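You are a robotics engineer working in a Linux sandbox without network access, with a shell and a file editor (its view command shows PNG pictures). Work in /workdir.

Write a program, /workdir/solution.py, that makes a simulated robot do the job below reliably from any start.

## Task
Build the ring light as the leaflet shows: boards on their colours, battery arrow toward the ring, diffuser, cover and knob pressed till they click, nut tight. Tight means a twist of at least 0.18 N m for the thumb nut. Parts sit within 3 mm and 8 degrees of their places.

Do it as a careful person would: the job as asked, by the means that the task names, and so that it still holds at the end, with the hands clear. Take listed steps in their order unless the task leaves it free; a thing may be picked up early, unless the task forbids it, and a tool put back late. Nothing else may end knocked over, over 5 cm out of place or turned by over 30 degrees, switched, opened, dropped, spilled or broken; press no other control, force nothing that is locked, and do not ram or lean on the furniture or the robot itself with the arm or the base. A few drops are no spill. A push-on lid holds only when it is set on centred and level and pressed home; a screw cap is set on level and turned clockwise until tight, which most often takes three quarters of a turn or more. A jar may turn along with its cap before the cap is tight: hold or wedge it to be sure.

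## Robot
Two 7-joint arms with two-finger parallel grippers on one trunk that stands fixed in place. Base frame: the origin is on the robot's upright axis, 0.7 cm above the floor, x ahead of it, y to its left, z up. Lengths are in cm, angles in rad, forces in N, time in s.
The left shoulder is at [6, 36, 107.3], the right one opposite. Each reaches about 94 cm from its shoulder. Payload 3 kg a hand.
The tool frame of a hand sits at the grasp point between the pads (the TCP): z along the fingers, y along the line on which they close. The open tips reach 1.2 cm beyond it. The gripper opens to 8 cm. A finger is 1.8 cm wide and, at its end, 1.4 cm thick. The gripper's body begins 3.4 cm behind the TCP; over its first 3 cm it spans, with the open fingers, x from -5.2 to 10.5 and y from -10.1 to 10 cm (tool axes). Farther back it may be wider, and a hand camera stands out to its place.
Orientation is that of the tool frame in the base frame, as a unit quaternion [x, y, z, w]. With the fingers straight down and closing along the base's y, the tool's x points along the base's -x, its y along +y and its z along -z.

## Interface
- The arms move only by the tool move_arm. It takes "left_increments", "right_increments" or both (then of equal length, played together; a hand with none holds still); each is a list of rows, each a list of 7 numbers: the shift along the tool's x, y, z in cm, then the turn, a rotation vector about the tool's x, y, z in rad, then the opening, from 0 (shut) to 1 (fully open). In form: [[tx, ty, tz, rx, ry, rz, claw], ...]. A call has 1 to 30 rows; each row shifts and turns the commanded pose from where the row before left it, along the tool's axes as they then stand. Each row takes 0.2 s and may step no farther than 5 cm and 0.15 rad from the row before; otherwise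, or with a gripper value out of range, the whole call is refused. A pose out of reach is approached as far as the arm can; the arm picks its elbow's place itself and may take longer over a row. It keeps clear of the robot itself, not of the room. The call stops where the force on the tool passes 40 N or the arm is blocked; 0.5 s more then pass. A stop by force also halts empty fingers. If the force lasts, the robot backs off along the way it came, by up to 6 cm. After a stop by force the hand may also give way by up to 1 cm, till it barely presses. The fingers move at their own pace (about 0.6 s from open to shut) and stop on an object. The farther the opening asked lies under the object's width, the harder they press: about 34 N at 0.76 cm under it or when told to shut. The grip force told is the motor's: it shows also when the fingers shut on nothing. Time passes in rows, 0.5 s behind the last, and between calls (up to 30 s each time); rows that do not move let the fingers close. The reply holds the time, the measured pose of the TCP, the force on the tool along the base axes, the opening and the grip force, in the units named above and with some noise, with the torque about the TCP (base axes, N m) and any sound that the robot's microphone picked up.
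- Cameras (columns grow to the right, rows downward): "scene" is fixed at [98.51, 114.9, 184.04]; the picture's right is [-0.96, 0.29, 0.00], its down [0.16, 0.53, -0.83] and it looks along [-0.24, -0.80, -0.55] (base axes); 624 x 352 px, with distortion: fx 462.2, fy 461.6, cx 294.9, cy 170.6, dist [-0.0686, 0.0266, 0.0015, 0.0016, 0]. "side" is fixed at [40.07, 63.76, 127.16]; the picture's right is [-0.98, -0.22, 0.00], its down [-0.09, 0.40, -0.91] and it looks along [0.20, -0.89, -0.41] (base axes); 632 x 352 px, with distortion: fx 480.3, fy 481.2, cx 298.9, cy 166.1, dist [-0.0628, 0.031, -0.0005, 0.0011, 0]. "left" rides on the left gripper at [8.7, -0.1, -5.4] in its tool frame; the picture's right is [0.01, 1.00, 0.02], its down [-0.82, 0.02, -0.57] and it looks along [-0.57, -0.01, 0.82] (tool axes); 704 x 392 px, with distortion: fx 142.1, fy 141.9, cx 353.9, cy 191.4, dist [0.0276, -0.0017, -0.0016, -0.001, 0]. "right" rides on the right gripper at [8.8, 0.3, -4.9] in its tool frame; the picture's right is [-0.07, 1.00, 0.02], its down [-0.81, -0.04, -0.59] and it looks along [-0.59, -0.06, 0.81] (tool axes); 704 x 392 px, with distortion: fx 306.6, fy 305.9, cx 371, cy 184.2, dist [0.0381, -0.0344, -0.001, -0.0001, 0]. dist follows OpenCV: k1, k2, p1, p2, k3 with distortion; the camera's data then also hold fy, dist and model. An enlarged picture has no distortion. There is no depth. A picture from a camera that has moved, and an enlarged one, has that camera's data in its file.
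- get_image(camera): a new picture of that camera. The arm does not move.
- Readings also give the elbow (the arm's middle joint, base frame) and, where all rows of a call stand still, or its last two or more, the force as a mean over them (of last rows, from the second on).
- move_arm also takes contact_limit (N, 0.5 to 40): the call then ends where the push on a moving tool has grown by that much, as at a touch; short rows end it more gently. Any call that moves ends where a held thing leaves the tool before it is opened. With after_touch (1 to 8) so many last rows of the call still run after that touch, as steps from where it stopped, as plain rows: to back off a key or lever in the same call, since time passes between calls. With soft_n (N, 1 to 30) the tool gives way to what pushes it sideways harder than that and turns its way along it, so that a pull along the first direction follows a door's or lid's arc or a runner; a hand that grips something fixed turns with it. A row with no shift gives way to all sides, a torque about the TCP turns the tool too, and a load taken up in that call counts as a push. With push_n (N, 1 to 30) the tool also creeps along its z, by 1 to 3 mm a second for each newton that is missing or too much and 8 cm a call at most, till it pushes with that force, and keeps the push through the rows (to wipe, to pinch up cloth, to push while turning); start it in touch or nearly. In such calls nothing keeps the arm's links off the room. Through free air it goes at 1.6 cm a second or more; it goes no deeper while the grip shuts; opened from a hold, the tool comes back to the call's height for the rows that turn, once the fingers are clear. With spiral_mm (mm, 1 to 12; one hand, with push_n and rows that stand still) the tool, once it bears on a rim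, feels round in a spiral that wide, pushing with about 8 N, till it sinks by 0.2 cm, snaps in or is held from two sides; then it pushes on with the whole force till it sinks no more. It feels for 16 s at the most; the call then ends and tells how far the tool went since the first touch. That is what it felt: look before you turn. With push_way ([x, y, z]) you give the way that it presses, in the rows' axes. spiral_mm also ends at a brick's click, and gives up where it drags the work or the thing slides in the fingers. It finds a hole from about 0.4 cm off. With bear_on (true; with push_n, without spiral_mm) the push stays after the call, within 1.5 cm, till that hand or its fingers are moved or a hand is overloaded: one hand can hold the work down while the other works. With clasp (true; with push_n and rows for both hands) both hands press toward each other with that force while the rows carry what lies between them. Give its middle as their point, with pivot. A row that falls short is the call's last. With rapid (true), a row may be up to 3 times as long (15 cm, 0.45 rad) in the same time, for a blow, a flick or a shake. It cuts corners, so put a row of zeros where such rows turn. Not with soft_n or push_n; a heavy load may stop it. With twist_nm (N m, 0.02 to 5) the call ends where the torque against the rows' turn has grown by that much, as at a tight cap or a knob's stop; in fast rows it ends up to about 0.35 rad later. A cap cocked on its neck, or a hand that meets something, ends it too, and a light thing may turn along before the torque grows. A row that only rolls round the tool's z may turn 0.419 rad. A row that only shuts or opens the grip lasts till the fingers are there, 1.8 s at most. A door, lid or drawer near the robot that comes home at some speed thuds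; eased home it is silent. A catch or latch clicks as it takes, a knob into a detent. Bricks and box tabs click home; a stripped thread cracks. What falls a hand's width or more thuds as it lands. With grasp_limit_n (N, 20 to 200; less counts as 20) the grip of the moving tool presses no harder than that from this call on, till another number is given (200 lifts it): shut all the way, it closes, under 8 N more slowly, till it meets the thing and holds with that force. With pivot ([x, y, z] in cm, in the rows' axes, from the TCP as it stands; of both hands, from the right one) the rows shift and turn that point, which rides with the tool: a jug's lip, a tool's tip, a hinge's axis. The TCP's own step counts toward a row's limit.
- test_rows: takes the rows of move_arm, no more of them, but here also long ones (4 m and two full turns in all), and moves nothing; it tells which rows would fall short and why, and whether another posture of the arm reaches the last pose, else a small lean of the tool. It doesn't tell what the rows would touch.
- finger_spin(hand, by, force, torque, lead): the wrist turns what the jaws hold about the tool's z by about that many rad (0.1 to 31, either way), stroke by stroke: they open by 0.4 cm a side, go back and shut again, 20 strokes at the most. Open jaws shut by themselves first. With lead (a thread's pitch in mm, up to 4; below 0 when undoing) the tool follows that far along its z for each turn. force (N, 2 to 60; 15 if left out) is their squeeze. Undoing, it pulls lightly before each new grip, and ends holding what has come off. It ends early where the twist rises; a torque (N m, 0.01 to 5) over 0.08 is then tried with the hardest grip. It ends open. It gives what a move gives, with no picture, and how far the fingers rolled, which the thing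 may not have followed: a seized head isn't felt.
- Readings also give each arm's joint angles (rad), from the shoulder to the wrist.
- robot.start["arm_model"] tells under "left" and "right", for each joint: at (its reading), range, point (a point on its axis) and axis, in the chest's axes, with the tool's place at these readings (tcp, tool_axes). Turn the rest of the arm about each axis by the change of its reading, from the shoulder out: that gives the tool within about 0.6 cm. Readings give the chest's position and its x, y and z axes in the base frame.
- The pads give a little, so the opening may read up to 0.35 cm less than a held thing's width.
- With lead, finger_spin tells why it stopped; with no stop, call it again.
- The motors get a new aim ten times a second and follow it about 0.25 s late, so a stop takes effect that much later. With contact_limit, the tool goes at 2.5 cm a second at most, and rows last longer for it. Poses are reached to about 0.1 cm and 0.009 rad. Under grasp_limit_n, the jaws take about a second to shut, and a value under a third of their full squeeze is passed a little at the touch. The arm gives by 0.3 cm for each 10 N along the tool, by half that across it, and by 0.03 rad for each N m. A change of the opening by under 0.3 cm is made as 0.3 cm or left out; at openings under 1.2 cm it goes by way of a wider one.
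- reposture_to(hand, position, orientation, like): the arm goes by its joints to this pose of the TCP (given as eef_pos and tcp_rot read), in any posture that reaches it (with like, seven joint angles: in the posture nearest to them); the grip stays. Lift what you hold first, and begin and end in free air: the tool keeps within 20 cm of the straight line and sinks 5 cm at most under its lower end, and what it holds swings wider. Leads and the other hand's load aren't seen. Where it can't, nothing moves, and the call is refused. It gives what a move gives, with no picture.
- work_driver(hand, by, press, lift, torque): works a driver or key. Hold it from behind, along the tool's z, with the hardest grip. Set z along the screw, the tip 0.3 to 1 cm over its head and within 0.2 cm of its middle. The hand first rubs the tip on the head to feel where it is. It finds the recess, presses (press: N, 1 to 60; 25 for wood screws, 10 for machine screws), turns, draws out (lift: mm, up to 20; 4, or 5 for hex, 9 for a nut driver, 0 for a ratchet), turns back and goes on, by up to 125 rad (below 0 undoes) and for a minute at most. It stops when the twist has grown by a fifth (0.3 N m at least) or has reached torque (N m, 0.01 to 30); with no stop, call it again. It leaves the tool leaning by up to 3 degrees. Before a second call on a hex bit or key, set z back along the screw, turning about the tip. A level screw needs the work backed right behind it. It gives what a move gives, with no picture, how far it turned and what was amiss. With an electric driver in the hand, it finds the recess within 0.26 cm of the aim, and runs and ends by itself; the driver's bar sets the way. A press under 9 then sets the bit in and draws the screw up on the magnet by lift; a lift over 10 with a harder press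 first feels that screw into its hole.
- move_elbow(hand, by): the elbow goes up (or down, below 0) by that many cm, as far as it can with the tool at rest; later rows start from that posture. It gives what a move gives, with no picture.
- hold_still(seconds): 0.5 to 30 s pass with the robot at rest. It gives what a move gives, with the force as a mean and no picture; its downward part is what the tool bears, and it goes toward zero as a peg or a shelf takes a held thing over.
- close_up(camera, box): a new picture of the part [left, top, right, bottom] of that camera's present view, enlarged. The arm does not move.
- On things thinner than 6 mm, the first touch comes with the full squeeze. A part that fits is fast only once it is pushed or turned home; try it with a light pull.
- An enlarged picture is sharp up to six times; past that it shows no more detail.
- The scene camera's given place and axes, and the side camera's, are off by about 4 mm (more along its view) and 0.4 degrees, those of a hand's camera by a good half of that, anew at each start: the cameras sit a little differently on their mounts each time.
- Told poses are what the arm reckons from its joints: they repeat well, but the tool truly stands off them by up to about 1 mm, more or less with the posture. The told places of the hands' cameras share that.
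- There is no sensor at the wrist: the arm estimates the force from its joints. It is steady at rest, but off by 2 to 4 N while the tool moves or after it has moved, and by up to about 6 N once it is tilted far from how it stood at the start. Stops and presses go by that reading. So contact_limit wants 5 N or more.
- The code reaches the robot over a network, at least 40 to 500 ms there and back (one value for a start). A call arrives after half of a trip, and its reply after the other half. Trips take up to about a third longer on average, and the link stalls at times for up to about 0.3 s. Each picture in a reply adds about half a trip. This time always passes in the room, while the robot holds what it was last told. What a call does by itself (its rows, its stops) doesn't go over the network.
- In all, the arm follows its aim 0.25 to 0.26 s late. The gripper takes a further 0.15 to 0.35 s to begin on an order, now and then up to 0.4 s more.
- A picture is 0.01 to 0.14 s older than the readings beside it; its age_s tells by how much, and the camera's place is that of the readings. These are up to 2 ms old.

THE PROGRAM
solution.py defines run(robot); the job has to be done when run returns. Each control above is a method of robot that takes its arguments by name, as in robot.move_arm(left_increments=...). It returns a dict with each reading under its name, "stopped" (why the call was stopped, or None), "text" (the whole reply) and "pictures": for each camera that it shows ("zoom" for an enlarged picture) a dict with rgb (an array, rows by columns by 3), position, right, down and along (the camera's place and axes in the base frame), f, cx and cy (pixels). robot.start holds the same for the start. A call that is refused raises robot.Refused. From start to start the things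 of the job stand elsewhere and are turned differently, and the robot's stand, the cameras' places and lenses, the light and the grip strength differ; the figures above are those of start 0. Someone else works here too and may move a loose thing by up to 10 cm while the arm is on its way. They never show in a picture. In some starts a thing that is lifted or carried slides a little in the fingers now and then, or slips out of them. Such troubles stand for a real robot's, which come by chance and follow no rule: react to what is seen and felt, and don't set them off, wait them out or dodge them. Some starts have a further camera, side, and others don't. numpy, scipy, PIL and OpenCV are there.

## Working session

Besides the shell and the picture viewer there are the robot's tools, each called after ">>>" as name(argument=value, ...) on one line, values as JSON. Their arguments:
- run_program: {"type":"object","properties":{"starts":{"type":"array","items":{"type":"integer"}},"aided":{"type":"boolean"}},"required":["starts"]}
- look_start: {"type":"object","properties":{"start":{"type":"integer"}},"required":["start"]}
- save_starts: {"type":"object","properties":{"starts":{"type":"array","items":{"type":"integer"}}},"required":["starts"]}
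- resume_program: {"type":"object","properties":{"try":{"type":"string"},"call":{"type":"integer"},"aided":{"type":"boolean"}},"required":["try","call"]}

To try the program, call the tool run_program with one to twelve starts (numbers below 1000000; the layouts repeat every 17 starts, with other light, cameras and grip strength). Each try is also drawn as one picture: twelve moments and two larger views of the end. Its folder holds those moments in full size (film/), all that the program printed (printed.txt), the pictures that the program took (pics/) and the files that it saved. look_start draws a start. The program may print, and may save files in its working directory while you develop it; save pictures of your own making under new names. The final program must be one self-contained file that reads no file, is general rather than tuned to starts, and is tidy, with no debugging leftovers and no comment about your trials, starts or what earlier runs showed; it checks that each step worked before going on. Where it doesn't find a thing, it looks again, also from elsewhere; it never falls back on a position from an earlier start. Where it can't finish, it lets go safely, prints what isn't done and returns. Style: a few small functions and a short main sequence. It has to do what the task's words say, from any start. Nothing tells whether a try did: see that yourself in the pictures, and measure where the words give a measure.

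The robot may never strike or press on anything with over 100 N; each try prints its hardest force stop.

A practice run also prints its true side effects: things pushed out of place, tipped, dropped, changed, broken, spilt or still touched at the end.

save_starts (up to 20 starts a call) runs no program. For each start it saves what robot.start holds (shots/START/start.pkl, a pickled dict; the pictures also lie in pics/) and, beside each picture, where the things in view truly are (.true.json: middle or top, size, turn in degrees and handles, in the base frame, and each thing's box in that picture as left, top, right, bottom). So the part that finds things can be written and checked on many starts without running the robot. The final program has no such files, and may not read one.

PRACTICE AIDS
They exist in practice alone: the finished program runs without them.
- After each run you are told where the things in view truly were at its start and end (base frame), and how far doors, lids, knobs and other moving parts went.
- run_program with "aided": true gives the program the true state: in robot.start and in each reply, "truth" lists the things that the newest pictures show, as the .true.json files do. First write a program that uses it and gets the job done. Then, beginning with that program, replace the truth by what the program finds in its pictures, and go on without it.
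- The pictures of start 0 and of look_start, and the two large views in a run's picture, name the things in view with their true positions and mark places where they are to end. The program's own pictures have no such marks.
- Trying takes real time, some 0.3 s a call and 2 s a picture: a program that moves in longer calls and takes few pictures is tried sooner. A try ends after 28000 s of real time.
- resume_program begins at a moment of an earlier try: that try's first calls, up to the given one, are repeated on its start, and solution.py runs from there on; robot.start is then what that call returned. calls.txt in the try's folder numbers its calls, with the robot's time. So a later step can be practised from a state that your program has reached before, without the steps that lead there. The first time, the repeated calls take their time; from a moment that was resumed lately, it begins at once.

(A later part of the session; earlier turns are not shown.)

```bash
cd /workdir && for n in 1113 326; do echo "#### $n"; grep -E "^(==|DROP|LOST)|TROUBLE|  examine |passed its limit" runs/036_start$n/log.txt | cut -c1-220; done
```

```text
#### 1113
== yellow board call 39 t=82 real 116
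  examine housing [73.03 -15.01 76.08 y-73.4 t0.0] -> True [73.00 -15.05 76.08 y-73.4 t0.0] call 44 t=106 real 135
  examine yellow board [78.09 -51.23 76.18 y-154.5 t0.0] -> True [78.10 -51.30 76.08 y-154.4 t0.0] call 48 t=118 real 145
DROP yellow board [([63.8, -53.3, 76.8], 120.0, 0), ([67.2, -19.7, 78.6], 108.0, 0)]
  examine housing [73.00 -15.05 76.08 y-73.4 t0.0] -> True [73.03 -15.01 76.08 y-73.4 t0.0] call 75 t=155 real 188
  examine yellow board [66.37 -19.91 81.68 y-163.1 t0.6] -> True [66.41 -19.99 77.88 y-162.2 t1.2] call 79 t=167 real 206
  examine housing [73.01 -15.06 76.08 y-73.1 t0.0] -> True [72.92 -15.07 76.08 y-73.2 t0.0] call 122 t=226 real 278
  examine yellow board [65.35 -17.51 77.17 y-162.6 t0.6] -> True [65.33 -17.51 77.06 y-162.4 t0.0] call 126 t=238 real 286
== yellow board call 126 t=238 real 287
  examine housing [72.92 -15.07 76.08 y-73.2 t0.0] -> True [72.95 -15.07 76.08 y-73.2 t0.0] call 130 t=246 real 297
  examine yellow board [63.11 -53.72 76.17 y-150.0 t0.0] -> True [63.07 -53.77 76.08 y-150.0 t0.0] call 134 t=259 real 307
DROP yellow board [([77.0, -19.4, 78.6], -73.0, 5), ([66.1, -17.2, 77.8], 108.0, 0)]
  examine housing [72.95 -15.07 76.08 y-73.2 t0.0] -> True [72.94 -15.08 76.08 y-73.2 t0.0] call 164 t=306 real 357
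  examine yellow board [77.85 -19.22 82.99 y17.1 t0.1] -> True [77.88 -19.22 77.96 y17.7 t6.0] call 168 t=318 real 377
  examine housing [72.85 -15.11 76.08 y-73.0 t0.0] -> True [72.94 -15.08 76.08 y-73.2 t0.0] call 209 t=378 real 457
  examine yellow board [80.42 -12.83 77.16 y16.9 t0.2] -> True [80.52 -12.76 77.05 y17.3 t0.0] call 213 t=389 real 467
== blue board call 213 t=389 real 467
  examine housing [72.94 -15.08 76.08 y-73.2 t0.0] -> True [72.94 -15.07 76.08 y-73.2 t0.0] call 217 t=398 real 478
  examine blue board [73.80 -51.29 76.25 y1.1 t0.0] -> True [73.82 -51.35 76.08 y1.1 t0.0] call 221 t=410 real 488
DROP blue board [([89.3, -50.1, 76.8], 111.0, 0), ([73.8, -28.3, 78.4], -163.0, 14)]
  examine housing [72.94 -15.07 76.08 y-73.2 t0.0] -> True [72.94 -15.07 76.08 y-73.2 t0.0] call 249 t=450 real 534
  examine blue board [74.86 -28.93 82.06 y-72.7 t0.2] -> False [74.86 -28.93 82.06 y-72.7 t0.2] call 253 t=462 real 552
  examine blue board [74.25 -29.00 77.18 y-75.0 t0.0] -> True [74.29 -29.12 77.66 y-72.6 t14.5] call 268 t=505 real 602
  examine housing [72.97 -15.07 76.08 y-73.2 t0.0] -> True [72.92 -15.07 76.08 y-73.1 t0.0] call 323 t=575 real 722
  examine blue board [75.15 -22.69 77.06 y-73.4 t0.3] -> True [75.19 -22.65 77.02 y-72.5 t0.0] call 327 t=586 real 731
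== blue board call 327 t=586 real 731
  examine housing [72.92 -15.07 76.08 y-73.1 t0.0] -> True [72.90 -15.09 76.08 y-73.1 t0.0] call 331 t=594 real 740
  examine blue board [88.39 -50.35 76.30 y-158.9 t0.0] -> True [88.52 -50.44 76.08 y-158.7 t0.0] call 335 t=605 real 749
DROP blue board [([71.2, -9.5, 78.6], 18.0, 0), ([74.9, -21.8, 77.8], -162.0, 0)]
  examine housing [72.90 -15.09 76.08 y-73.1 t0.0] -> True [72.92 -15.11 76.08 y-73.1 t0.0] call 363 t=648 real 795
  examine blue board [70.95 -8.90 81.75 y107.4 t0.1] -> False [70.95 -8.90 81.75 y107.4 t0.1] call 367 t=658 real 811
  examine blue board [70.75 -8.75 78.28 y110.0 t0.0] -> True [70.94 -8.70 77.81 y108.3 t0.0] call 382 t=701 real 853
  examine housing [72.97 -15.15 76.08 y-73.2 t0.0] -> True [72.91 -15.11 76.08 y-73.1 t0.0] call 423 t=749 real 920
  examine blue board [70.65 -7.60 77.07 y107.4 t0.2] -> True [70.58 -7.50 77.04 y107.4 t0.0] call 427 t=760 real 929
== yellow board call 427 t=760 real 929
  examine housing [72.91 -15.11 76.08 y-73.1 t0.0] -> True [72.92 -15.11 76.08 y-73.0 t0.0] call 431 t=768 real 939
  examine yellow board [65.34 -17.42 77.01 y-163.0 t0.0] -> True [65.30 -17.53 77.07 y-162.4 t0.0] call 435 t=779 real 948
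== yellow board call 435 t=779 real 948
  examine housing [72.92 -15.11 76.08 y-73.0 t0.0] -> True [72.90 -15.09 76.08 y-73.1 t0.0] call 439 t=787 real 958
  examine yellow board [80.49 -12.78 77.01 y16.9 t0.0] -> True [80.49 -12.72 77.02 y17.3 t0.0] call 443 t=799 real 967
== blue board call 443 t=799 real 968
  examine housing [72.90 -15.09 76.08 y-73.1 t0.0] -> True [72.92 -15.12 76.08 y-73.0 t0.0] call 447 t=807 real 977
  examine blue board [75.23 -22.71 77.01 y-73.0 t0.0] -> True [75.19 -22.65 77.05 y-72.5 t0.0] call 451 t=818 real 986
== blue board call 451 t=818 real 987
  examine housing [72.92 -15.12 76.08 y-73.0 t0.0] -> True [72.91 -15.11 76.08 y-73.1 t0.0] call 455 t=826 real 996
  examine blue board [70.59 -7.52 77.01 y106.9 t0.0] -> True [70.59 -7.50 77.08 y107.4 t0.0] call 459 t=837 real 1004
== diffuser call 459 t=837 real 1005
  examine housing [72.91 -15.11 76.08 y-73.1 t0.0] -> True [72.92 -15.13 76.08 y-73.0 t0.0] call 463 t=845 real 1014
  examine diffuser [74.94 7.24 76.17 y5.0 t0.0] -> True [74.97 7.27 76.08 y5.0 t0.0] call 468 t=857 real 1024
DROP diffuser [([73.0, -14.4, 78.9], 53.0, 0)]
  examine housing [72.92 -15.13 76.08 y-73.0 t0.0] -> True [72.91 -15.09 76.08 y-73.1 t0.0] call 496 t=897 real 1072
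  examine diffuser [72.95 -14.55 82.53 y1.7 t0.2] -> True [72.98 -14.47 77.84 y1.7 t0.1] call 500 t=907 real 1083
  examine housing [72.93 -15.10 76.08 y-73.4 t0.0] -> True [72.94 -15.04 76.08 y-73.4 t0.0] call 538 t=955 real 1155
  examine diffuser [72.96 -15.07 77.11 y1.3 t0.2] -> True [72.95 -15.05 77.13 y1.3 t0.0] call 542 t=963 real 1161
== battery call 563 t=984 real 1213
  examine housing [72.94 -15.04 76.08 y-73.4 t0.0] -> True [72.91 -15.08 76.08 y-73.2 t0.0] call 567 t=993 real 1220
  examine battery [64.78 -35.07 76.06 y177.4 t0.0] -> True [64.73 -35.11 76.08 y177.6 t0.0] call 571 t=1001 real 1237
DROP battery [([71.8, -30.3, 77.7], -89.0, 90)]
  examine housing [72.91 -15.08 76.08 y-73.2 t0.0] -> True [72.94 -15.06 76.08 y-73.2 t0.0] call 594 t=1048 real 1281
  examine battery [75.13 -29.67 81.90 y-73.2 t0.2] -> False [75.13 -29.67 81.90 y-73.2 t0.2] call 598 t=1056 real 1322
  examine battery [72.00 -30.50 76.08 y90.0 t0.0] -> True [72.84 -30.24 77.71 y-88.7 t90.0] call 616 t=1160 real 1433
  examine housing [72.94 -15.06 76.08 y-73.2 t0.0] -> True [72.92 -15.06 76.08 y-73.2 t0.0] call 647 t=1202 real 1488
  examine battery [67.62 -37.27 76.55 y-43.4 t15.2] -> True [67.36 -37.53 76.08 y-43.5 t0.0] call 651 t=1211 real 1495
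  examine housing [72.99 -15.12 76.08 y-73.3 t0.0] -> True [72.92 -15.09 76.08 y-73.4 t0.0] call 697 t=1268 real 1576
  examine battery [77.07 -28.82 76.95 y-73.4 t0.0] -> True [77.04 -28.80 77.02 y-73.4 t0.0] call 701 t=1276 real 1583
  examine battery [77.04 -28.80 77.02 y-73.4 t0.0] -> True [77.02 -28.80 76.99 y-73.3 t0.0] call 727 t=1305 real 1641
== cover call 727 t=1305 real 1642
  examine housing [72.92 -15.09 76.08 y-73.4 t0.0] -> True [72.91 -15.09 76.08 y-73.4 t0.0] call 731 t=1314 real 1648
  examine cover [85.64 -33.38 76.10 y91.5 t0.0] -> True [85.67 -33.43 76.08 y91.6 t0.0] call 735 t=1323 real 1655
  examine housing [72.91 -15.09 76.08 y-73.4 t0.0] -> True [72.92 -15.08 76.08 y-73.4 t0.0] call 766 t=1364 real 1715
  examine cover [79.89 -42.43 76.14 y91.8 t0.6] -> True [79.91 -42.40 76.08 y91.9 t0.0] call 770 t=1373 real 1723
DROP cover [([74.2, -32.4, 78.9], 81.0, 28)]
  examine housing [72.92 -15.08 76.08 y-73.4 t0.0] -> True [72.92 -15.09 76.08 y-73.5 t0.0] call 794 t=1409 real 1760
  examine cover [77.21 -29.94 82.91 y106.5 t0.4] -> False [77.21 -29.94 82.91 y106.5 t0.4] call 798 t=1417 real 1780
  examine cover [73.25 -33.50 76.08 y110.0 t0.0] -> False [51.64 -8.34 73.50 y93.0 t0.0] call 812 t=1463 real 1816
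  examine cover [52.50 -32.50 77.18 y95.0 t0.0] -> False [51.64 -8.34 73.50 y93.0 t0.0] call 816 t=1471 real 1827
  examine cover [54.50 -64.75 76.08 y90.0 t0.0] -> False [51.64 -8.34 73.50 y93.0 t0.0] call 820 t=1485 real 1836
  examine cover [50.50 -8.50 79.38 y95.0 t0.0] -> False [51.64 -8.34 73.50 y93.0 t0.0] call 824 t=1494 real 1849
  examine cover [73.25 -33.50 76.08 y110.0 t0.0] -> False [51.64 -8.34 73.50 y93.0 t0.0] call 838 t=1530 real 1877
  examine cover [52.25 -20.00 76.08 y90.0 t0.0] -> False [51.64 -8.34 73.50 y93.0 t0.0] call 842 t=1538 real 1892
  examine cover [52.50 -27.75 76.08 y90.0 t0.0] -> False [51.64 -8.34 73.50 y93.0 t0.0] call 846 t=1554 real 1907
  examine cover [35.00 -70.25 79.38 y0.0 t0.0] -> False [51.64 -8.34 73.50 y93.0 t0.0] call 850 t=1570 real 1927
  examine housing [72.92 -15.09 76.08 y-73.5 t0.0] -> True [72.93 -15.08 76.08 y-73.4 t0.0] call 859 t=1595 real 1945
  examine cover [51.64 -8.34 73.50 y93.0 t0.0] -> False [51.64 -8.34 73.50 y93.0 t0.0] call 863 t=1602 real 1959
  examine cover [73.25 -33.50 76.08 y110.0 t0.0] -> False [51.65 -8.52 73.33 y93.0 t0.0] call 878 t=1641 real 1991
  examine cover [52.50 -32.50 77.18 y95.0 t0.0] -> False [51.65 -8.52 73.33 y93.0 t0.0] call 882 t=1649 real 2005
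  examine cover [54.75 -64.75 76.08 y90.0 t0.0] -> False [51.65 -8.52 73.33 y93.0 t0.0] call 887 t=1667 real 2017
  examine cover [50.50 -8.75 79.38 y95.0 t0.0] -> False [51.65 -8.52 73.33 y93.0 t0.0] call 892 t=1677 real 2034
  examine cover [73.25 -33.50 76.08 y110.0 t0.0] -> False [51.65 -8.52 73.33 y93.0 t0.0] call 907 t=1717 real 2063
  examine cover [52.25 -20.00 76.08 y90.0 t0.0] -> False [51.65 -8.52 73.33 y93.0 t0.0] call 911 t=1724 real 2079
  examine cover [52.50 -28.00 76.08 y95.0 t0.0] -> False [51.65 -8.52 73.33 y93.0 t0.0] call 915 t=1742 real 2098
  examine cover [35.00 -70.50 79.38 y0.0 t0.0] -> False [51.65 -8.52 73.33 y93.0 t0.0] call 919 t=1760 real 2120
  examine housing [72.93 -15.08 76.08 y-73.4 t0.0] -> True [72.94 -15.05 76.08 y-73.4 t0.0] call 928 t=1784 real 2135
  examine cover [51.65 -8.52 73.33 y93.0 t0.0] -> False [51.65 -8.52 73.33 y93.0 t0.0] call 932 t=1792 real 2151
  examine cover [73.25 -33.25 76.08 y110.0 t0.0] -> False [51.65 -8.52 73.33 y93.0 t0.0] call 946 t=1834 real 2187
  examine cover [52.50 -32.50 77.18 y95.0 t0.0] -> False [51.65 -8.52 73.33 y93.0 t0.0] call 950 t=1842 real 2203
  examine cover [54.50 -64.75 76.08 y90.0 t0.0] -> False [51.65 -8.52 73.33 y93.0 t0.0] call 954 t=1859 real 2220
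  examine cover [50.50 -9.00 79.38 y95.0 t0.0] -> False [51.65 -8.52 73.33 y93.0 t0.0] call 958 t=1875 real 2240
  examine cover [73.50 -33.25 76.08 y110.0 t0.0] -> False [51.65 -8.52 73.33 y93.0 t0.0] call 972 t=1915 real 2274
  examine cover [52.25 -20.00 76.08 y90.0 t0.0] -> False [51.65 -8.52 73.33 y93.0 t0.0] call 976 t=1922 real 2289
  examine cover [52.50 -27.50 79.38 y90.0 t0.0] -> False [51.65 -8.52 73.33 y93.0 t0.0] call 980 t=1940 real 2308
  examine cover [35.00 -70.25 79.38 y0.0 t0.0] -> False [51.65 -8.52 73.33 y93.0 t0.0] call 984 t=1958 real 2328
  examine housing [72.94 -15.05 76.08 y-73.4 t0.0] -> True [72.92 -15.07 76.08 y-73.4 t0.0] call 993 t=1982 real 2342
  examine cover [51.65 -8.52 73.33 y93.0 t0.0] -> False [51.65 -8.52 73.33 y93.0 t0.0] call 997 t=1989 real 2357
  examine cover [73.25 -33.50 76.08 y110.0 t0.0] -> False [51.63 -8.76 73.55 y93.0 t0.0] call 1012 t=2032 real 2392
  examine cover [54.50 -64.75 76.08 y90.0 t0.0] -> False [51.63 -8.76 73.55 y93.0 t0.0] call 1016 t=2041 real 2405
  examine cover [52.50 -32.50 77.18 y95.0 t0.0] -> False [51.63 -8.76 73.55 y93.0 t0.0] call 1020 t=2055 real 2423
  examine cover [50.50 -8.75 79.38 y95.0 t0.0] -> False [51.63 -8.76 73.55 y93.0 t0.0] call 1024 t=2071 real 2441
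  examine cover [73.25 -33.50 76.08 y110.0 t0.0] -> False [51.63 -8.76 73.55 y93.0 t0.0] call 1038 t=2110 real 2470
  examine cover [52.25 -20.25 77.18 y90.0 t0.0] -> False [51.63 -8.76 73.55 y93.0 t0.0] call 1042 t=2117 real 2483
  examine cover [52.50 -28.00 76.08 y95.0 t0.0] -> False [51.63 -8.76 73.55 y93.0 t0.0] call 1046 t=2132 real 2501
  examine cover [35.00 -70.50 79.38 y0.0 t0.0] -> False [51.63 -8.76 73.55 y93.0 t0.0] call 1050 t=2150 real 2520
  TROUBLE in build_in the cover could not be fitted
LOST cover [([74.2, -32.4, 78.9], 81.0, 28)]
== cradle call 1056 t=2164 real 2528
  examine housing [72.92 -15.07 76.08 y-73.4 t0.0] -> True [72.93 -15.06 76.08 y-73.4 t0.0] call 1060 t=2173 real 2535
  examine cradle [61.25 -4.78 76.08 y28.4 t0.0] -> True [61.26 -4.81 76.08 y28.3 t0.0] call 1064 t=2181 real 2555
DROP cradle [([71.2, -12.5, 79.6], 117.0, 18)]
  examine housing [72.93 -15.06 76.08 y-73.4 t0.0] -> True [72.94 -15.08 76.08 y-73.3 t0.0] call 1089 t=2228 real 2595
  examine cradle [69.29 -11.80 82.92 y16.9 t0.1] -> False [69.29 -11.80 82.92 y16.9 t0.1] call 1093 t=2236 real 2616
  examine cradle [69.25 -13.00 79.38 y35.0 t0.0] -> True [70.65 -12.62 77.84 y28.2 t17.7] call 1108 t=2285 real 2663
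  examine housing [72.94 -15.08 76.08 y-73.3 t0.0] -> True [72.93 -15.06 76.08 y-73.4 t0.0] call 1140 t=2339 real 2725
  examine cradle [62.51 -4.89 76.03 y28.3 t0.2] -> True [62.53 -4.90 76.08 y28.7 t0.0] call 1144 t=2346 real 2744
  examine housing [72.89 -15.08 76.08 y-73.5 t0.0] -> True [72.93 -15.08 76.08 y-73.4 t0.0] call 1181 t=2406 real 2813
  examine cradle [72.88 -15.10 77.38 y16.7 t0.4] -> True [72.94 -15.10 77.41 y16.8 t0.0] call 1185 t=2415 real 2826
== nut call 1185 t=2415 real 2826
  examine housing [72.93 -15.08 76.08 y-73.4 t0.0] -> True [72.93 -15.06 76.08 y-73.4 t0.0] call 1189 t=2430 real 2836
  examine nut [63.39 -27.83 76.10 y-0.0 t0.0] -> True [63.42 -27.86 76.08 y-0.0 t0.0] call 1193 t=2438 real 2841
DROP nut [([67.8, -21.9, 79.8], 46.0, 0)]
  examine housing [72.93 -15.06 76.08 y-73.4 t0.0] -> True [72.92 -15.05 76.08 y-73.4 t0.0] call 1221 t=2473 real 2876
  examine nut [67.81 -21.88 83.13 y1.6 t0.5] -> False [67.81 -21.88 83.13 y1.6 t0.5] call 1225 t=2481 real 2891
  examine nut [68.00 -22.00 78.28 y0.0 t0.0] -> True [67.79 -21.89 79.08 y0.0 t0.0] call 1239 t=2519 real 2921
  examine housing [72.94 -15.13 76.08 y-73.9 t0.0] -> True [72.86 -15.11 76.08 y-73.2 t0.0] call 1276 t=2563 real 2983
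  examine nut [72.95 -15.11 78.72 y1.3 t0.2] -> True [72.89 -15.11 78.76 y1.3 t0.0] call 1280 t=2572 real 2991
  examine nut [72.84 -15.12 78.08 y-162.7 t0.0] -> True [72.82 -15.12 78.15 y-162.7 t0.0] call 1473 t=2899 real 3838
== knob call 1473 t=2899 real 3839
  examine housing [72.86 -15.11 76.08 y-73.2 t0.0] -> True [72.80 -15.10 76.08 y-70.7 t0.0] call 1477 t=2910 real 3846
  examine knob [85.59 -38.97 76.10 y5.0 t0.0] -> True [85.72 -39.01 76.08 y5.0 t0.0] call 1481 t=2918 real 3862
DROP knob [([85.0, -38.5, 76.8], 133.0, 0), ([91.0, -40.9, 43.8], -87.0, 0)]
  examine housing [72.80 -15.10 76.08 y-70.7 t0.0] -> True [72.80 -15.11 76.08 y-70.7 t0.0] call 1509 t=2966 real 3899
  examine knob [84.98 -38.34 84.64 y79.0 t0.2] -> False [84.98 -38.34 84.64 y79.0 t0.2] call 1513 t=2974 real 3905
  examine knob [76.00 -11.50 79.38 y5.0 t0.0] -> False [84.98 -38.34 84.64 y79.0 t0.2] call 1528 t=3005 real 3939
  examine knob [77.50 -16.00 79.38 y5.0 t0.0] -> False [84.98 -38.34 84.64 y79.0 t0.2] call 1532 t=3021 real 3957
  examine knob [38.50 -7.75 77.18 y5.0 t0.0] -> False [84.98 -38.34 84.64 y79.0 t0.2] call 1536 t=3037 real 3967
  examine knob [89.00 -33.50 77.18 y5.0 t0.0] -> False [84.98 -38.34 84.64 y79.0 t0.2] call 1542 t=3048 real 3974
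< truncated lines 147-202 >
...examine housing [71.60 -21.38 74.53 y-92.9 t0.0] -> True [71.60 -21.41 74.53 y-92.9 t0.0] call 469 t=831 real 939
  examine diffuser [74.49 4.14 74.58 y0.0 t0.0] -> True [74.51 4.16 74.53 y0.0 t0.0] call 473 t=841 real 947
DROP diffuser [([72.0, -17.1, 78.1], -67.0, 3)]
  examine housing [71.60 -21.41 74.53 y-92.9 t0.0] -> True [71.53 -21.37 74.53 y-92.8 t0.0] call 502 t=880 real 994
  examine diffuser [71.90 -17.47 82.78 y-2.8 t0.1] -> False [71.90 -17.47 82.78 y-2.8 t0.1] call 506 t=890 real 1005
  examine diffuser [76.25 -15.25 74.53 y10.0 t0.0] -> False [71.90 -17.47 82.78 y-2.8 t0.1] call 520 t=918 real 1032
  examine diffuser [75.25 -37.25 77.83 y10.0 t0.0] -> False [71.90 -17.47 82.78 y-2.8 t0.1] call 524 t=926 real 1038
  examine diffuser [36.25 -85.00 75.63 y0.0 t0.0] -> False [71.90 -17.47 82.78 y-2.8 t0.1] call 539 t=954 real 1064
  examine diffuser [75.75 -14.50 74.53 y5.0 t0.0] -> False [71.90 -17.47 82.78 y-2.8 t0.1] call 543 t=964 real 1072
  examine diffuser [75.00 -37.50 77.83 y10.0 t0.0] -> False [71.90 -17.47 82.78 y-2.8 t0.1] call 547 t=972 real 1079
  examine diffuser [73.00 -12.75 74.53 y5.0 t0.0] -> False [71.90 -17.47 82.78 y-2.8 t0.1] call 551 t=979 real 1085
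  examine housing [71.53 -21.37 74.53 y-92.8 t0.0] -> True [71.52 -21.38 74.53 y-92.8 t0.0] call 560 t=992 real 1097
  examine diffuser [71.90 -17.47 82.78 y-2.8 t0.1] -> False [71.90 -17.47 82.78 y-2.8 t0.1] call 564 t=1002 real 1108
  examine diffuser [76.25 -15.25 74.53 y10.0 t0.0] -> False [71.90 -17.47 82.78 y-2.8 t0.1] call 578 t=1032 real 1135
  examine diffuser [75.25 -37.25 77.83 y10.0 t0.0] -> False [71.90 -17.47 82.78 y-2.8 t0.1] call 582 t=1039 real 1141
  examine diffuser [36.25 -85.00 76.73 y0.0 t0.0] -> False [71.90 -17.47 82.78 y-2.8 t0.1] call 596 t=1065 real 1164
  examine diffuser [75.75 -14.50 74.53 y5.0 t0.0] -> False [71.90 -17.47 82.78 y-2.8 t0.1] call 600 t=1076 real 1173
  examine diffuser [75.00 -37.50 77.83 y10.0 t0.0] -> False [71.90 -17.47 82.78 y-2.8 t0.1] call 604 t=1083 real 1179
  examine housing [71.52 -21.38 74.53 y-92.8 t0.0] -> True [71.54 -21.36 74.53 y-92.8 t0.0] call 614 t=1096 real 1191
  examine diffuser [71.90 -17.47 82.78 y-2.8 t0.1] -> False [71.90 -17.47 82.78 y-2.8 t0.1] call 618 t=1106 real 1200
  examine diffuser [76.25 -15.25 74.53 y10.0 t0.0] -> False [71.90 -17.47 82.78 y-2.8 t0.1] call 632 t=1136 real 1232
  examine diffuser [75.25 -37.25 77.83 y10.0 t0.0] -> False [71.90 -17.47 82.78 y-2.8 t0.1] call 636 t=1147 real 1240
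  examine diffuser [36.25 -85.00 75.63 y0.0 t0.0] -> False [71.90 -17.47 82.78 y-2.8 t0.1] call 651 t=1175 real 1266
  examine diffuser [75.75 -14.50 74.53 y5.0 t0.0] -> False [71.90 -17.47 82.78 y-2.8 t0.1] call 655 t=1185 real 1273
  examine diffuser [75.00 -37.50 77.83 y10.0 t0.0] -> False [71.90 -17.47 82.78 y-2.8 t0.1] call 659 t=1193 real 1280
  examine diffuser [73.00 -12.75 74.53 y5.0 t0.0] -> False [71.90 -17.47 82.78 y-2.8 t0.1] call 663 t=1201 real 1286
  examine housing [71.54 -21.36 74.53 y-92.8 t0.0] -> True [71.54 -21.40 74.53 y-92.9 t0.0] call 672 t=1213 real 1297
  examine diffuser [71.90 -17.47 82.78 y-2.8 t0.1] -> False [71.90 -17.47 82.78 y-2.8 t0.1] call 676 t=1223 real 1308
  examine diffuser [76.25 -15.25 74.53 y10.0 t0.0] -> False [71.90 -17.47 82.78 y-2.8 t0.1] call 690 t=1253 real 1335
  examine diffuser [75.25 -37.25 77.83 y10.0 t0.0] -> False [71.90 -17.47 82.78 y-2.8 t0.1] call 694 t=1261 real 1340
  examine diffuser [36.25 -85.00 76.73 y0.0 t0.0] -> False [71.90 -17.47 82.78 y-2.8 t0.1] call 709 t=1287 real 1363
  examine diffuser [75.75 -14.50 74.53 y5.0 t0.0] -> False [71.90 -17.47 82.78 y-2.8 t0.1] call 713 t=1298 real 1371
  examine diffuser [75.00 -37.50 77.83 y10.0 t0.0] -> False [71.90 -17.47 82.78 y-2.8 t0.1] call 717 t=1306 real 1377
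  TROUBLE in build_in the diffuser could not be fitted
LOST diffuser [([72.0, -17.1, 78.1], -67.0, 3)]
== battery call 723 t=1311 real 1381
  examine housing [71.54 -21.40 74.53 y-92.9 t0.0] -> True [71.54 -21.38 74.53 y-92.9 t0.0] call 727 t=1318 real 1390
  examine battery [57.15 -41.61 74.48 y97.4 t0.0] -> True [57.17 -41.62 74.53 y97.3 t0.0] call 731 t=1328 real 1398
DROP battery [([65.1, -39.2, 75.6], -84.0, 0)]
  examine housing [71.54 -21.38 74.53 y-92.9 t0.0] -> True [71.55 -21.39 74.53 y-92.9 t0.0] call 756 t=1367 real 1442
  examine battery [66.13 -39.22 80.62 y-92.7 t0.3] -> False [66.13 -39.22 80.62 y-92.7 t0.3] call 760 t=1378 real 1485
  examine battery [65.00 -39.00 74.53 y-85.0 t0.0] -> True [65.10 -39.15 74.53 y-84.2 t0.0] call 774 t=1438 real 1527
  examine housing [71.55 -21.39 74.53 y-92.9 t0.0] -> True [71.54 -21.40 74.53 y-92.8 t0.0] call 802 t=1472 real 1566
  examine battery [62.51 -37.53 74.53 y-84.1 t0.0] -> True [62.64 -37.53 74.53 y-84.3 t0.0] call 806 t=1482 real 1584
  examine housing [71.65 -21.52 74.53 y-93.0 t0.0] -> True [71.51 -21.39 74.53 y-92.7 t0.0] call 845 t=1536 real 1650
  examine battery [70.81 -38.01 75.91 y-92.9 t0.3] -> True [70.82 -37.95 75.84 y-92.9 t0.0] call 849 t=1547 real 1657
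    move [] [] 1 F [-0.9  0.5  1.8] tcp [ 70.68 -37.83  79.05] tw 44 Mz 0.14 w 0.00 stops so far: 1, the hardest at 40 N | stopped in row 1 (right hand): the force on the tool passed its limit at 40 N (the readings are f
    ease [] [] 3 F [-0.9  0.5  1.8] tcp [ 70.68 -37.83  79.05] tw 44 Mz 0.14 w 0.00 stops so far: 1, the hardest at 40 N | stopped in row 1 (right hand): the force on the tool passed its limit at 40 N (the readings are f
  examine battery [70.82 -37.95 75.84 y-92.9 t0.0] -> True [70.84 -37.93 75.56 y-92.9 t0.0] call 881 t=1582 real 1728
== cover call 881 t=1582 real 1729
  examine housing [71.51 -21.39 74.53 y-92.7 t0.0] -> True [71.50 -21.38 74.53 y-92.7 t0.0] call 885 t=1603 real 1743
  examine cover [81.53 -38.67 74.47 y87.0 t0.0] -> True [81.48 -38.65 74.53 y86.8 t0.0] call 889 t=1613 real 1750
  examine housing [71.50 -21.38 74.53 y-92.7 t0.0] -> True [71.53 -21.42 74.53 y-92.8 t0.0] call 921 t=1652 real 1794
  examine cover [77.61 -50.08 74.60 y86.7 t0.1] -> True [77.66 -50.06 74.53 y86.4 t0.0] call 925 t=1662 real 1802
DROP cover [([79.9, -39.9, 75.8], 81.0, 180)]
  examine housing [71.53 -21.42 74.53 y-92.8 t0.0] -> True [71.52 -21.36 74.53 y-92.7 t0.0] call 953 t=1700 real 1839
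  examine cover [71.72 -39.82 81.77 y87.3 t0.2] -> False [71.72 -39.82 81.77 y87.3 t0.2] call 957 t=1710 real 1858
  examine cover [79.75 -40.00 74.53 y80.0 t0.0] -> True [79.89 -39.83 77.21 y80.6 t180.0] call 972 t=1752 real 1892
  examine housing [71.52 -21.36 74.53 y-92.7 t0.0] -> True [71.50 -21.38 74.53 y-92.7 t0.0] call 1006 t=1797 real 1951
  examine cover [61.07 -49.16 78.04 y125.8 t111.0] -> False [61.07 -49.16 78.04 y125.8 t111.0] call 1010 t=1808 real 1975
  examine cover [57.50 -51.75 74.53 y125.0 t0.0] -> True [57.51 -51.74 77.21 y-54.2 t180.0] call 1024 t=1853 real 2009
  examine housing [71.50 -21.38 74.53 y-92.7 t0.0] -> True [71.51 -21.38 74.53 y-92.7 t0.0] call 1051 t=1889 real 2059
  examine cover [61.08 -51.65 77.79 y-53.8 t105.0] -> True [61.84 -51.04 77.10 y-53.9 t90.0] call 1057 t=1904 real 2070
  examine housing [71.51 -21.38 74.53 y-92.7 t0.0] -> True [71.50 -21.37 74.53 y-92.7 t0.0] call 1085 t=1940 real 2120
  examine cover [62.70 -52.17 75.23 y-54.0 t14.8] -> True [62.33 -52.37 74.53 y-53.7 t0.0] call 1089 t=1951 real 2128
  examine housing [71.62 -21.51 74.53 y-92.9 t0.0] -> True [71.49 -21.36 74.53 y-92.7 t0.0] call 1130 t=2000 real 2193
  examine cover [70.79 -37.99 75.73 y-92.9 t0.2] -> True [70.85 -37.91 75.67 y-92.8 t0.0] call 1134 t=2011 real 2201
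== cradle call 1156 t=2032 real 2237
  examine housing [71.49 -21.36 74.53 y-92.7 t0.0] -> True [71.53 -21.38 74.53 y-92.7 t0.0] call 1161 t=2042 real 2247
  examine cradle [57.77 -8.56 74.47 y121.1 t0.0] -> True [57.74 -8.61 74.53 y121.0 t0.0] call 1165 t=2052 real 2271
  examine housing [71.53 -21.38 74.53 y-92.7 t0.0] -> True [71.52 -21.38 74.53 y-92.7 t0.0] call 1184 t=2099 real 2325
  examine cradle [54.81 -11.33 74.53 y121.0 t0.0] -> True [54.71 -11.14 74.53 y121.1 t0.0] call 1188 t=2110 real 2346
  examine housing [71.52 -21.38 74.53 y-92.7 t0.0] -> True [71.51 -21.37 74.53 y-92.7 t0.0] call 1207 t=2156 real 2397
  examine cradle [54.50 -15.14 74.53 y121.1 t0.0] -> True [54.65 -15.19 74.53 y121.0 t0.0] call 1211 t=2166 real 2419
  examine housing [71.51 -21.37 74.53 y-92.7 t0.0] -> True [71.52 -21.38 74.53 y-92.7 t0.0] call 1232 t=2214 real 2471
  examine cradle [54.17 -19.16 74.53 y121.0 t0.0] -> True [54.15 -19.10 74.53 y121.2 t0.0] call 1236 t=2224 real 2490
  examine housing [71.52 -21.38 74.53 y-92.7 t0.0] -> True [71.51 -21.38 74.53 y-92.7 t0.0] call 1257 t=2269 real 2543
  examine cradle [54.45 -23.09 74.53 y121.2 t0.0] -> True [54.49 -23.14 74.53 y121.1 t0.0] call 1261 t=2279 real 2563
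  examine housing [71.51 -21.38 74.53 y-92.7 t0.0] -> True [71.56 -21.40 74.53 y-92.8 t0.0] call 1281 t=2323 real 2613
  examine cradle [55.52 -27.00 74.53 y121.1 t0.0] -> True [55.67 -27.04 74.53 y121.1 t0.0] call 1285 t=2333 real 2627
  examine housing [71.56 -21.40 74.53 y-92.8 t0.0] -> True [71.52 -21.37 74.53 y-92.7 t0.0] call 1304 t=2370 real 2675
  examine cradle [53.97 -23.42 74.53 y121.1 t0.0] -> True [54.11 -23.60 74.53 y121.5 t0.0] call 1308 t=2381 real 2696
  examine housing [71.52 -21.37 74.53 y-92.7 t0.0] -> True [71.52 -21.38 74.53 y-92.7 t0.0] call 1326 t=2424 real 2743
  examine cradle [54.15 -19.60 74.53 y121.5 t0.0] -> True [54.17 -19.57 74.53 y121.5 t0.0] call 1330 t=2434 real 2763
  examine housing [71.52 -21.38 74.53 y-92.7 t0.0] -> True [71.52 -21.38 74.53 y-92.7 t0.0] call 1357 t=2485 real 2832
  examine cradle [54.43 -23.56 74.53 y121.5 t0.0] -> True [54.42 -23.53 74.53 y121.4 t0.0] call 1361 t=2496 real 2852
  examine housing [71.52 -21.38 74.53 y-92.7 t0.0] -> True [71.50 -21.34 74.53 y-92.7 t0.0] call 1381 t=2541 real 2908
  examine cradle [54.46 -19.53 74.53 y121.4 t0.0] -> True [54.42 -19.45 74.53 y121.4 t0.0] call 1385 t=2551 real 2922
  examine housing [71.50 -21.34 74.53 y-92.7 t0.0] -> True [71.52 -21.37 74.53 y-92.7 t0.0] call 1404 t=2589 real 2971
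  examine cradle [54.68 -23.44 74.53 y121.4 t0.0] -> True [54.72 -23.37 74.53 y121.5 t0.0] call 1408 t=2600 real 2994
  examine housing [71.52 -21.37 74.53 y-92.7 t0.0] -> True [71.56 -21.37 74.53 y-92.8 t0.0] call 1428 t=2647 real 3049
  examine cradle [53.65 -27.23 74.53 y121.5 t0.0] -> True [53.60 -27.24 74.53 y121.3 t0.0] call 1432 t=2658 real 3071
  TROUBLE in build_in the cradle could not be fitted
LOST cradle [([54.0, -23.3, 76.6], -149.0, 0)]
== nut call 1449 t=2698 real 3116
  examine housing [71.56 -21.37 74.53 y-92.8 t0.0] -> True [71.53 -21.35 74.53 y-92.7 t0.0] call 1454 t=2706 real 3125
  examine nut [55.88 -33.18 74.45 y-0.0 t0.0] -> True [55.91 -33.31 74.53 y-0.0 t0.0] call 1458 t=2717 real 3132
  examine housing [71.53 -21.35 74.53 y-92.7 t0.0] -> True [71.51 -21.37 74.53 y-92.7 t0.0] call 1478 t=2773 real 3355
  examine nut [52.56 -35.49 74.53 y-0.0 t0.0] -> True [53.09 -35.36 74.53 y0.0 t0.0] call 1482 t=2784 real 3363
  examine housing [71.51 -21.37 74.53 y-92.7 t0.0] -> True [71.52 -21.36 74.53 y-92.7 t0.0] call 1501 t=2838 real 3633
  examine nut [53.04 -31.36 74.53 y0.0 t0.0] -> True [53.15 -31.55 74.53 y0.0 t0.0] call 1505 t=2849 real 3640
  examine housing [71.52 -21.36 74.53 y-92.7 t0.0] -> True [71.50 -21.35 74.53 y-92.7 t0.0] call 1525 t=2905 real 3855
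  examine nut [52.48 -35.50 74.53 y0.0 t0.0] -> True [52.64 -35.15 74.53 y0.0 t0.0] call 1529 t=2916 real 3863
  examine housing [71.50 -21.35 74.53 y-92.7 t0.0] -> True [71.58 -21.39 74.53 y-92.8 t0.0] call 1548 t=2970 real 4112
  examine nut [52.71 -39.15 74.53 y0.0 t0.0] -> True [52.93 -37.93 74.53 y0.0 t0.0] call 1552 t=2981 real 4119
  examine housing [71.58 -21.39 74.53 y-92.8 t0.0] -> True [71.50 -21.37 74.53 y-92.7 t0.0] call 1571 t=3036 real 4380
  examine nut [53.09 -33.94 74.53 y0.0 t0.0] -> True [53.33 -34.67 74.53 y0.0 t0.0] call 1575 t=3046 real 4388
  examine housing [71.50 -21.37 74.53 y-92.7 t0.0] -> True [71.53 -21.38 74.53 y-92.7 t0.0] call 1593 t=3101 real 4632
  examine nut [52.40 -38.56 74.53 y0.0 t0.0] -> True [52.51 -38.27 74.53 y0.0 t0.0] call 1597 t=3112 real 4640
  examine housing [71.53 -21.38 74.53 y-92.7 t0.0] -> True [71.52 -21.37 74.53 y-92.7 t0.0] call 1616 t=3166 real 4880
  examine nut [52.71 -34.27 74.53 y0.0 t0.0] -> True [52.87 -34.55 74.53 y0.0 t0.0] call 1620 t=3176 real 4887
  examine housing [71.52 -21.37 74.53 y-92.7 t0.0] -> True [71.53 -21.37 74.53 y-92.7 t0.0] call 1638 t=3230 real 5136
  examine nut [52.75 -30.55 74.53 y0.0 t0.0] -> True [53.13 -31.33 74.53 y0.0 t0.0] call 1642 t=3241 real 5142
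  examine housing [71.53 -21.37 74.53 y-92.7 t0.0] -> True [71.53 -21.36 74.53 y-92.7 t0.0] call 1662 t=3296 real 5353
  examine nut [52.48 -35.27 74.53 y0.0 t0.0] -> True [52.82 -34.43 74.53 y0.0 t0.0] call 1666 t=3307 real 5360
  examine housing [71.53 -21.36 74.53 y-92.7 t0.0] -> True [71.52 -21.34 74.53 y-92.7 t0.0] call 1686 t=3363 real 5598
  examine nut [52.69 -30.43 74.53 y0.0 t0.0] -> True [53.03 -30.97 74.53 y0.0 t0.0] call 1690 t=3373 real 5605
  examine housing [71.52 -21.34 74.53 y-92.7 t0.0] -> True [71.54 -21.37 74.53 y-92.7 t0.0] call 1710 t=3428 real 5794
  examine nut [52.41 -34.92 74.53 y0.0 t0.0] -> True [52.59 -34.36 74.53 y0.0 t0.0] call 1714 t=3438 real 5801
  TROUBLE in build_in the nut could not be fitted
LOST nut [([52.9, -37.3, 75.3], -85.0, 0)]
== knob call 1732 t=3487 real 6057
  examine housing [71.54 -21.37 74.53 y-92.7 t0.0] -> True [71.52 -21.36 74.53 y-92.7 t0.0] call 1737 t=3495 real 6068
  examine knob [82.81 -45.44 74.41 y-0.0 t0.0] -> True [82.74 -45.42 74.53 y-0.0 t0.0] call 1741 t=3508 real 6089
DROP knob [([75.9, -42.6, 75.3], -96.0, 180)]
  examine housing [71.52 -21.36 74.53 y-92.7 t0.0] -> True [71.62 -21.39 74.53 y-92.8 t0.0] call 1768 t=3554 real 6136
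  examine knob [71.74 -44.24 81.65 y57.3 t0.2] -> False [71.74 -44.24 81.65 y57.3 t0.2] call 1772 t=3566 real 6158
  examine knob [75.75 -42.50 74.53 y0.0 t0.0] -> True [75.88 -42.54 76.26 y-0.0 t180.0] call 1787 t=3609 real 6199
  examine housing [71.62 -21.39 74.53 y-92.8 t0.0] -> True [71.52 -21.37 74.53 y-92.7 t0.0] call 1796 t=3625 real 6215
  examine knob [75.88 -42.54 76.26 y-0.0 t180.0] -> True [75.88 -42.53 76.26 y-0.0 t180.0] call 1800 t=3637 real 6228
  examine housing [71.52 -21.37 74.53 y-92.7 t0.0] -> True [71.52 -21.38 74.53 y-92.7 t0.0] call 1809 t=3654 real 6244
  examine knob [75.88 -42.53 76.26 y-0.0 t180.0] -> True [75.88 -42.52 76.26 y-0.0 t180.0] call 1813 t=3666 real 6255
  examine housing [71.52 -21.38 74.53 y-92.7 t0.0] -> True [71.50 -21.35 74.53 y-92.6 t0.0] call 1822 t=3682 real 6270
  examine knob [75.88 -42.52 76.26 y-0.0 t180.0] -> True [75.85 -42.53 76.26 y-0.0 t180.0] call 1826 t=3693 real 6281
  TROUBLE in build_in the knob could not be fitted
LOST knob [([75.9, -42.6, 75.3], -96.0, 180)]
```

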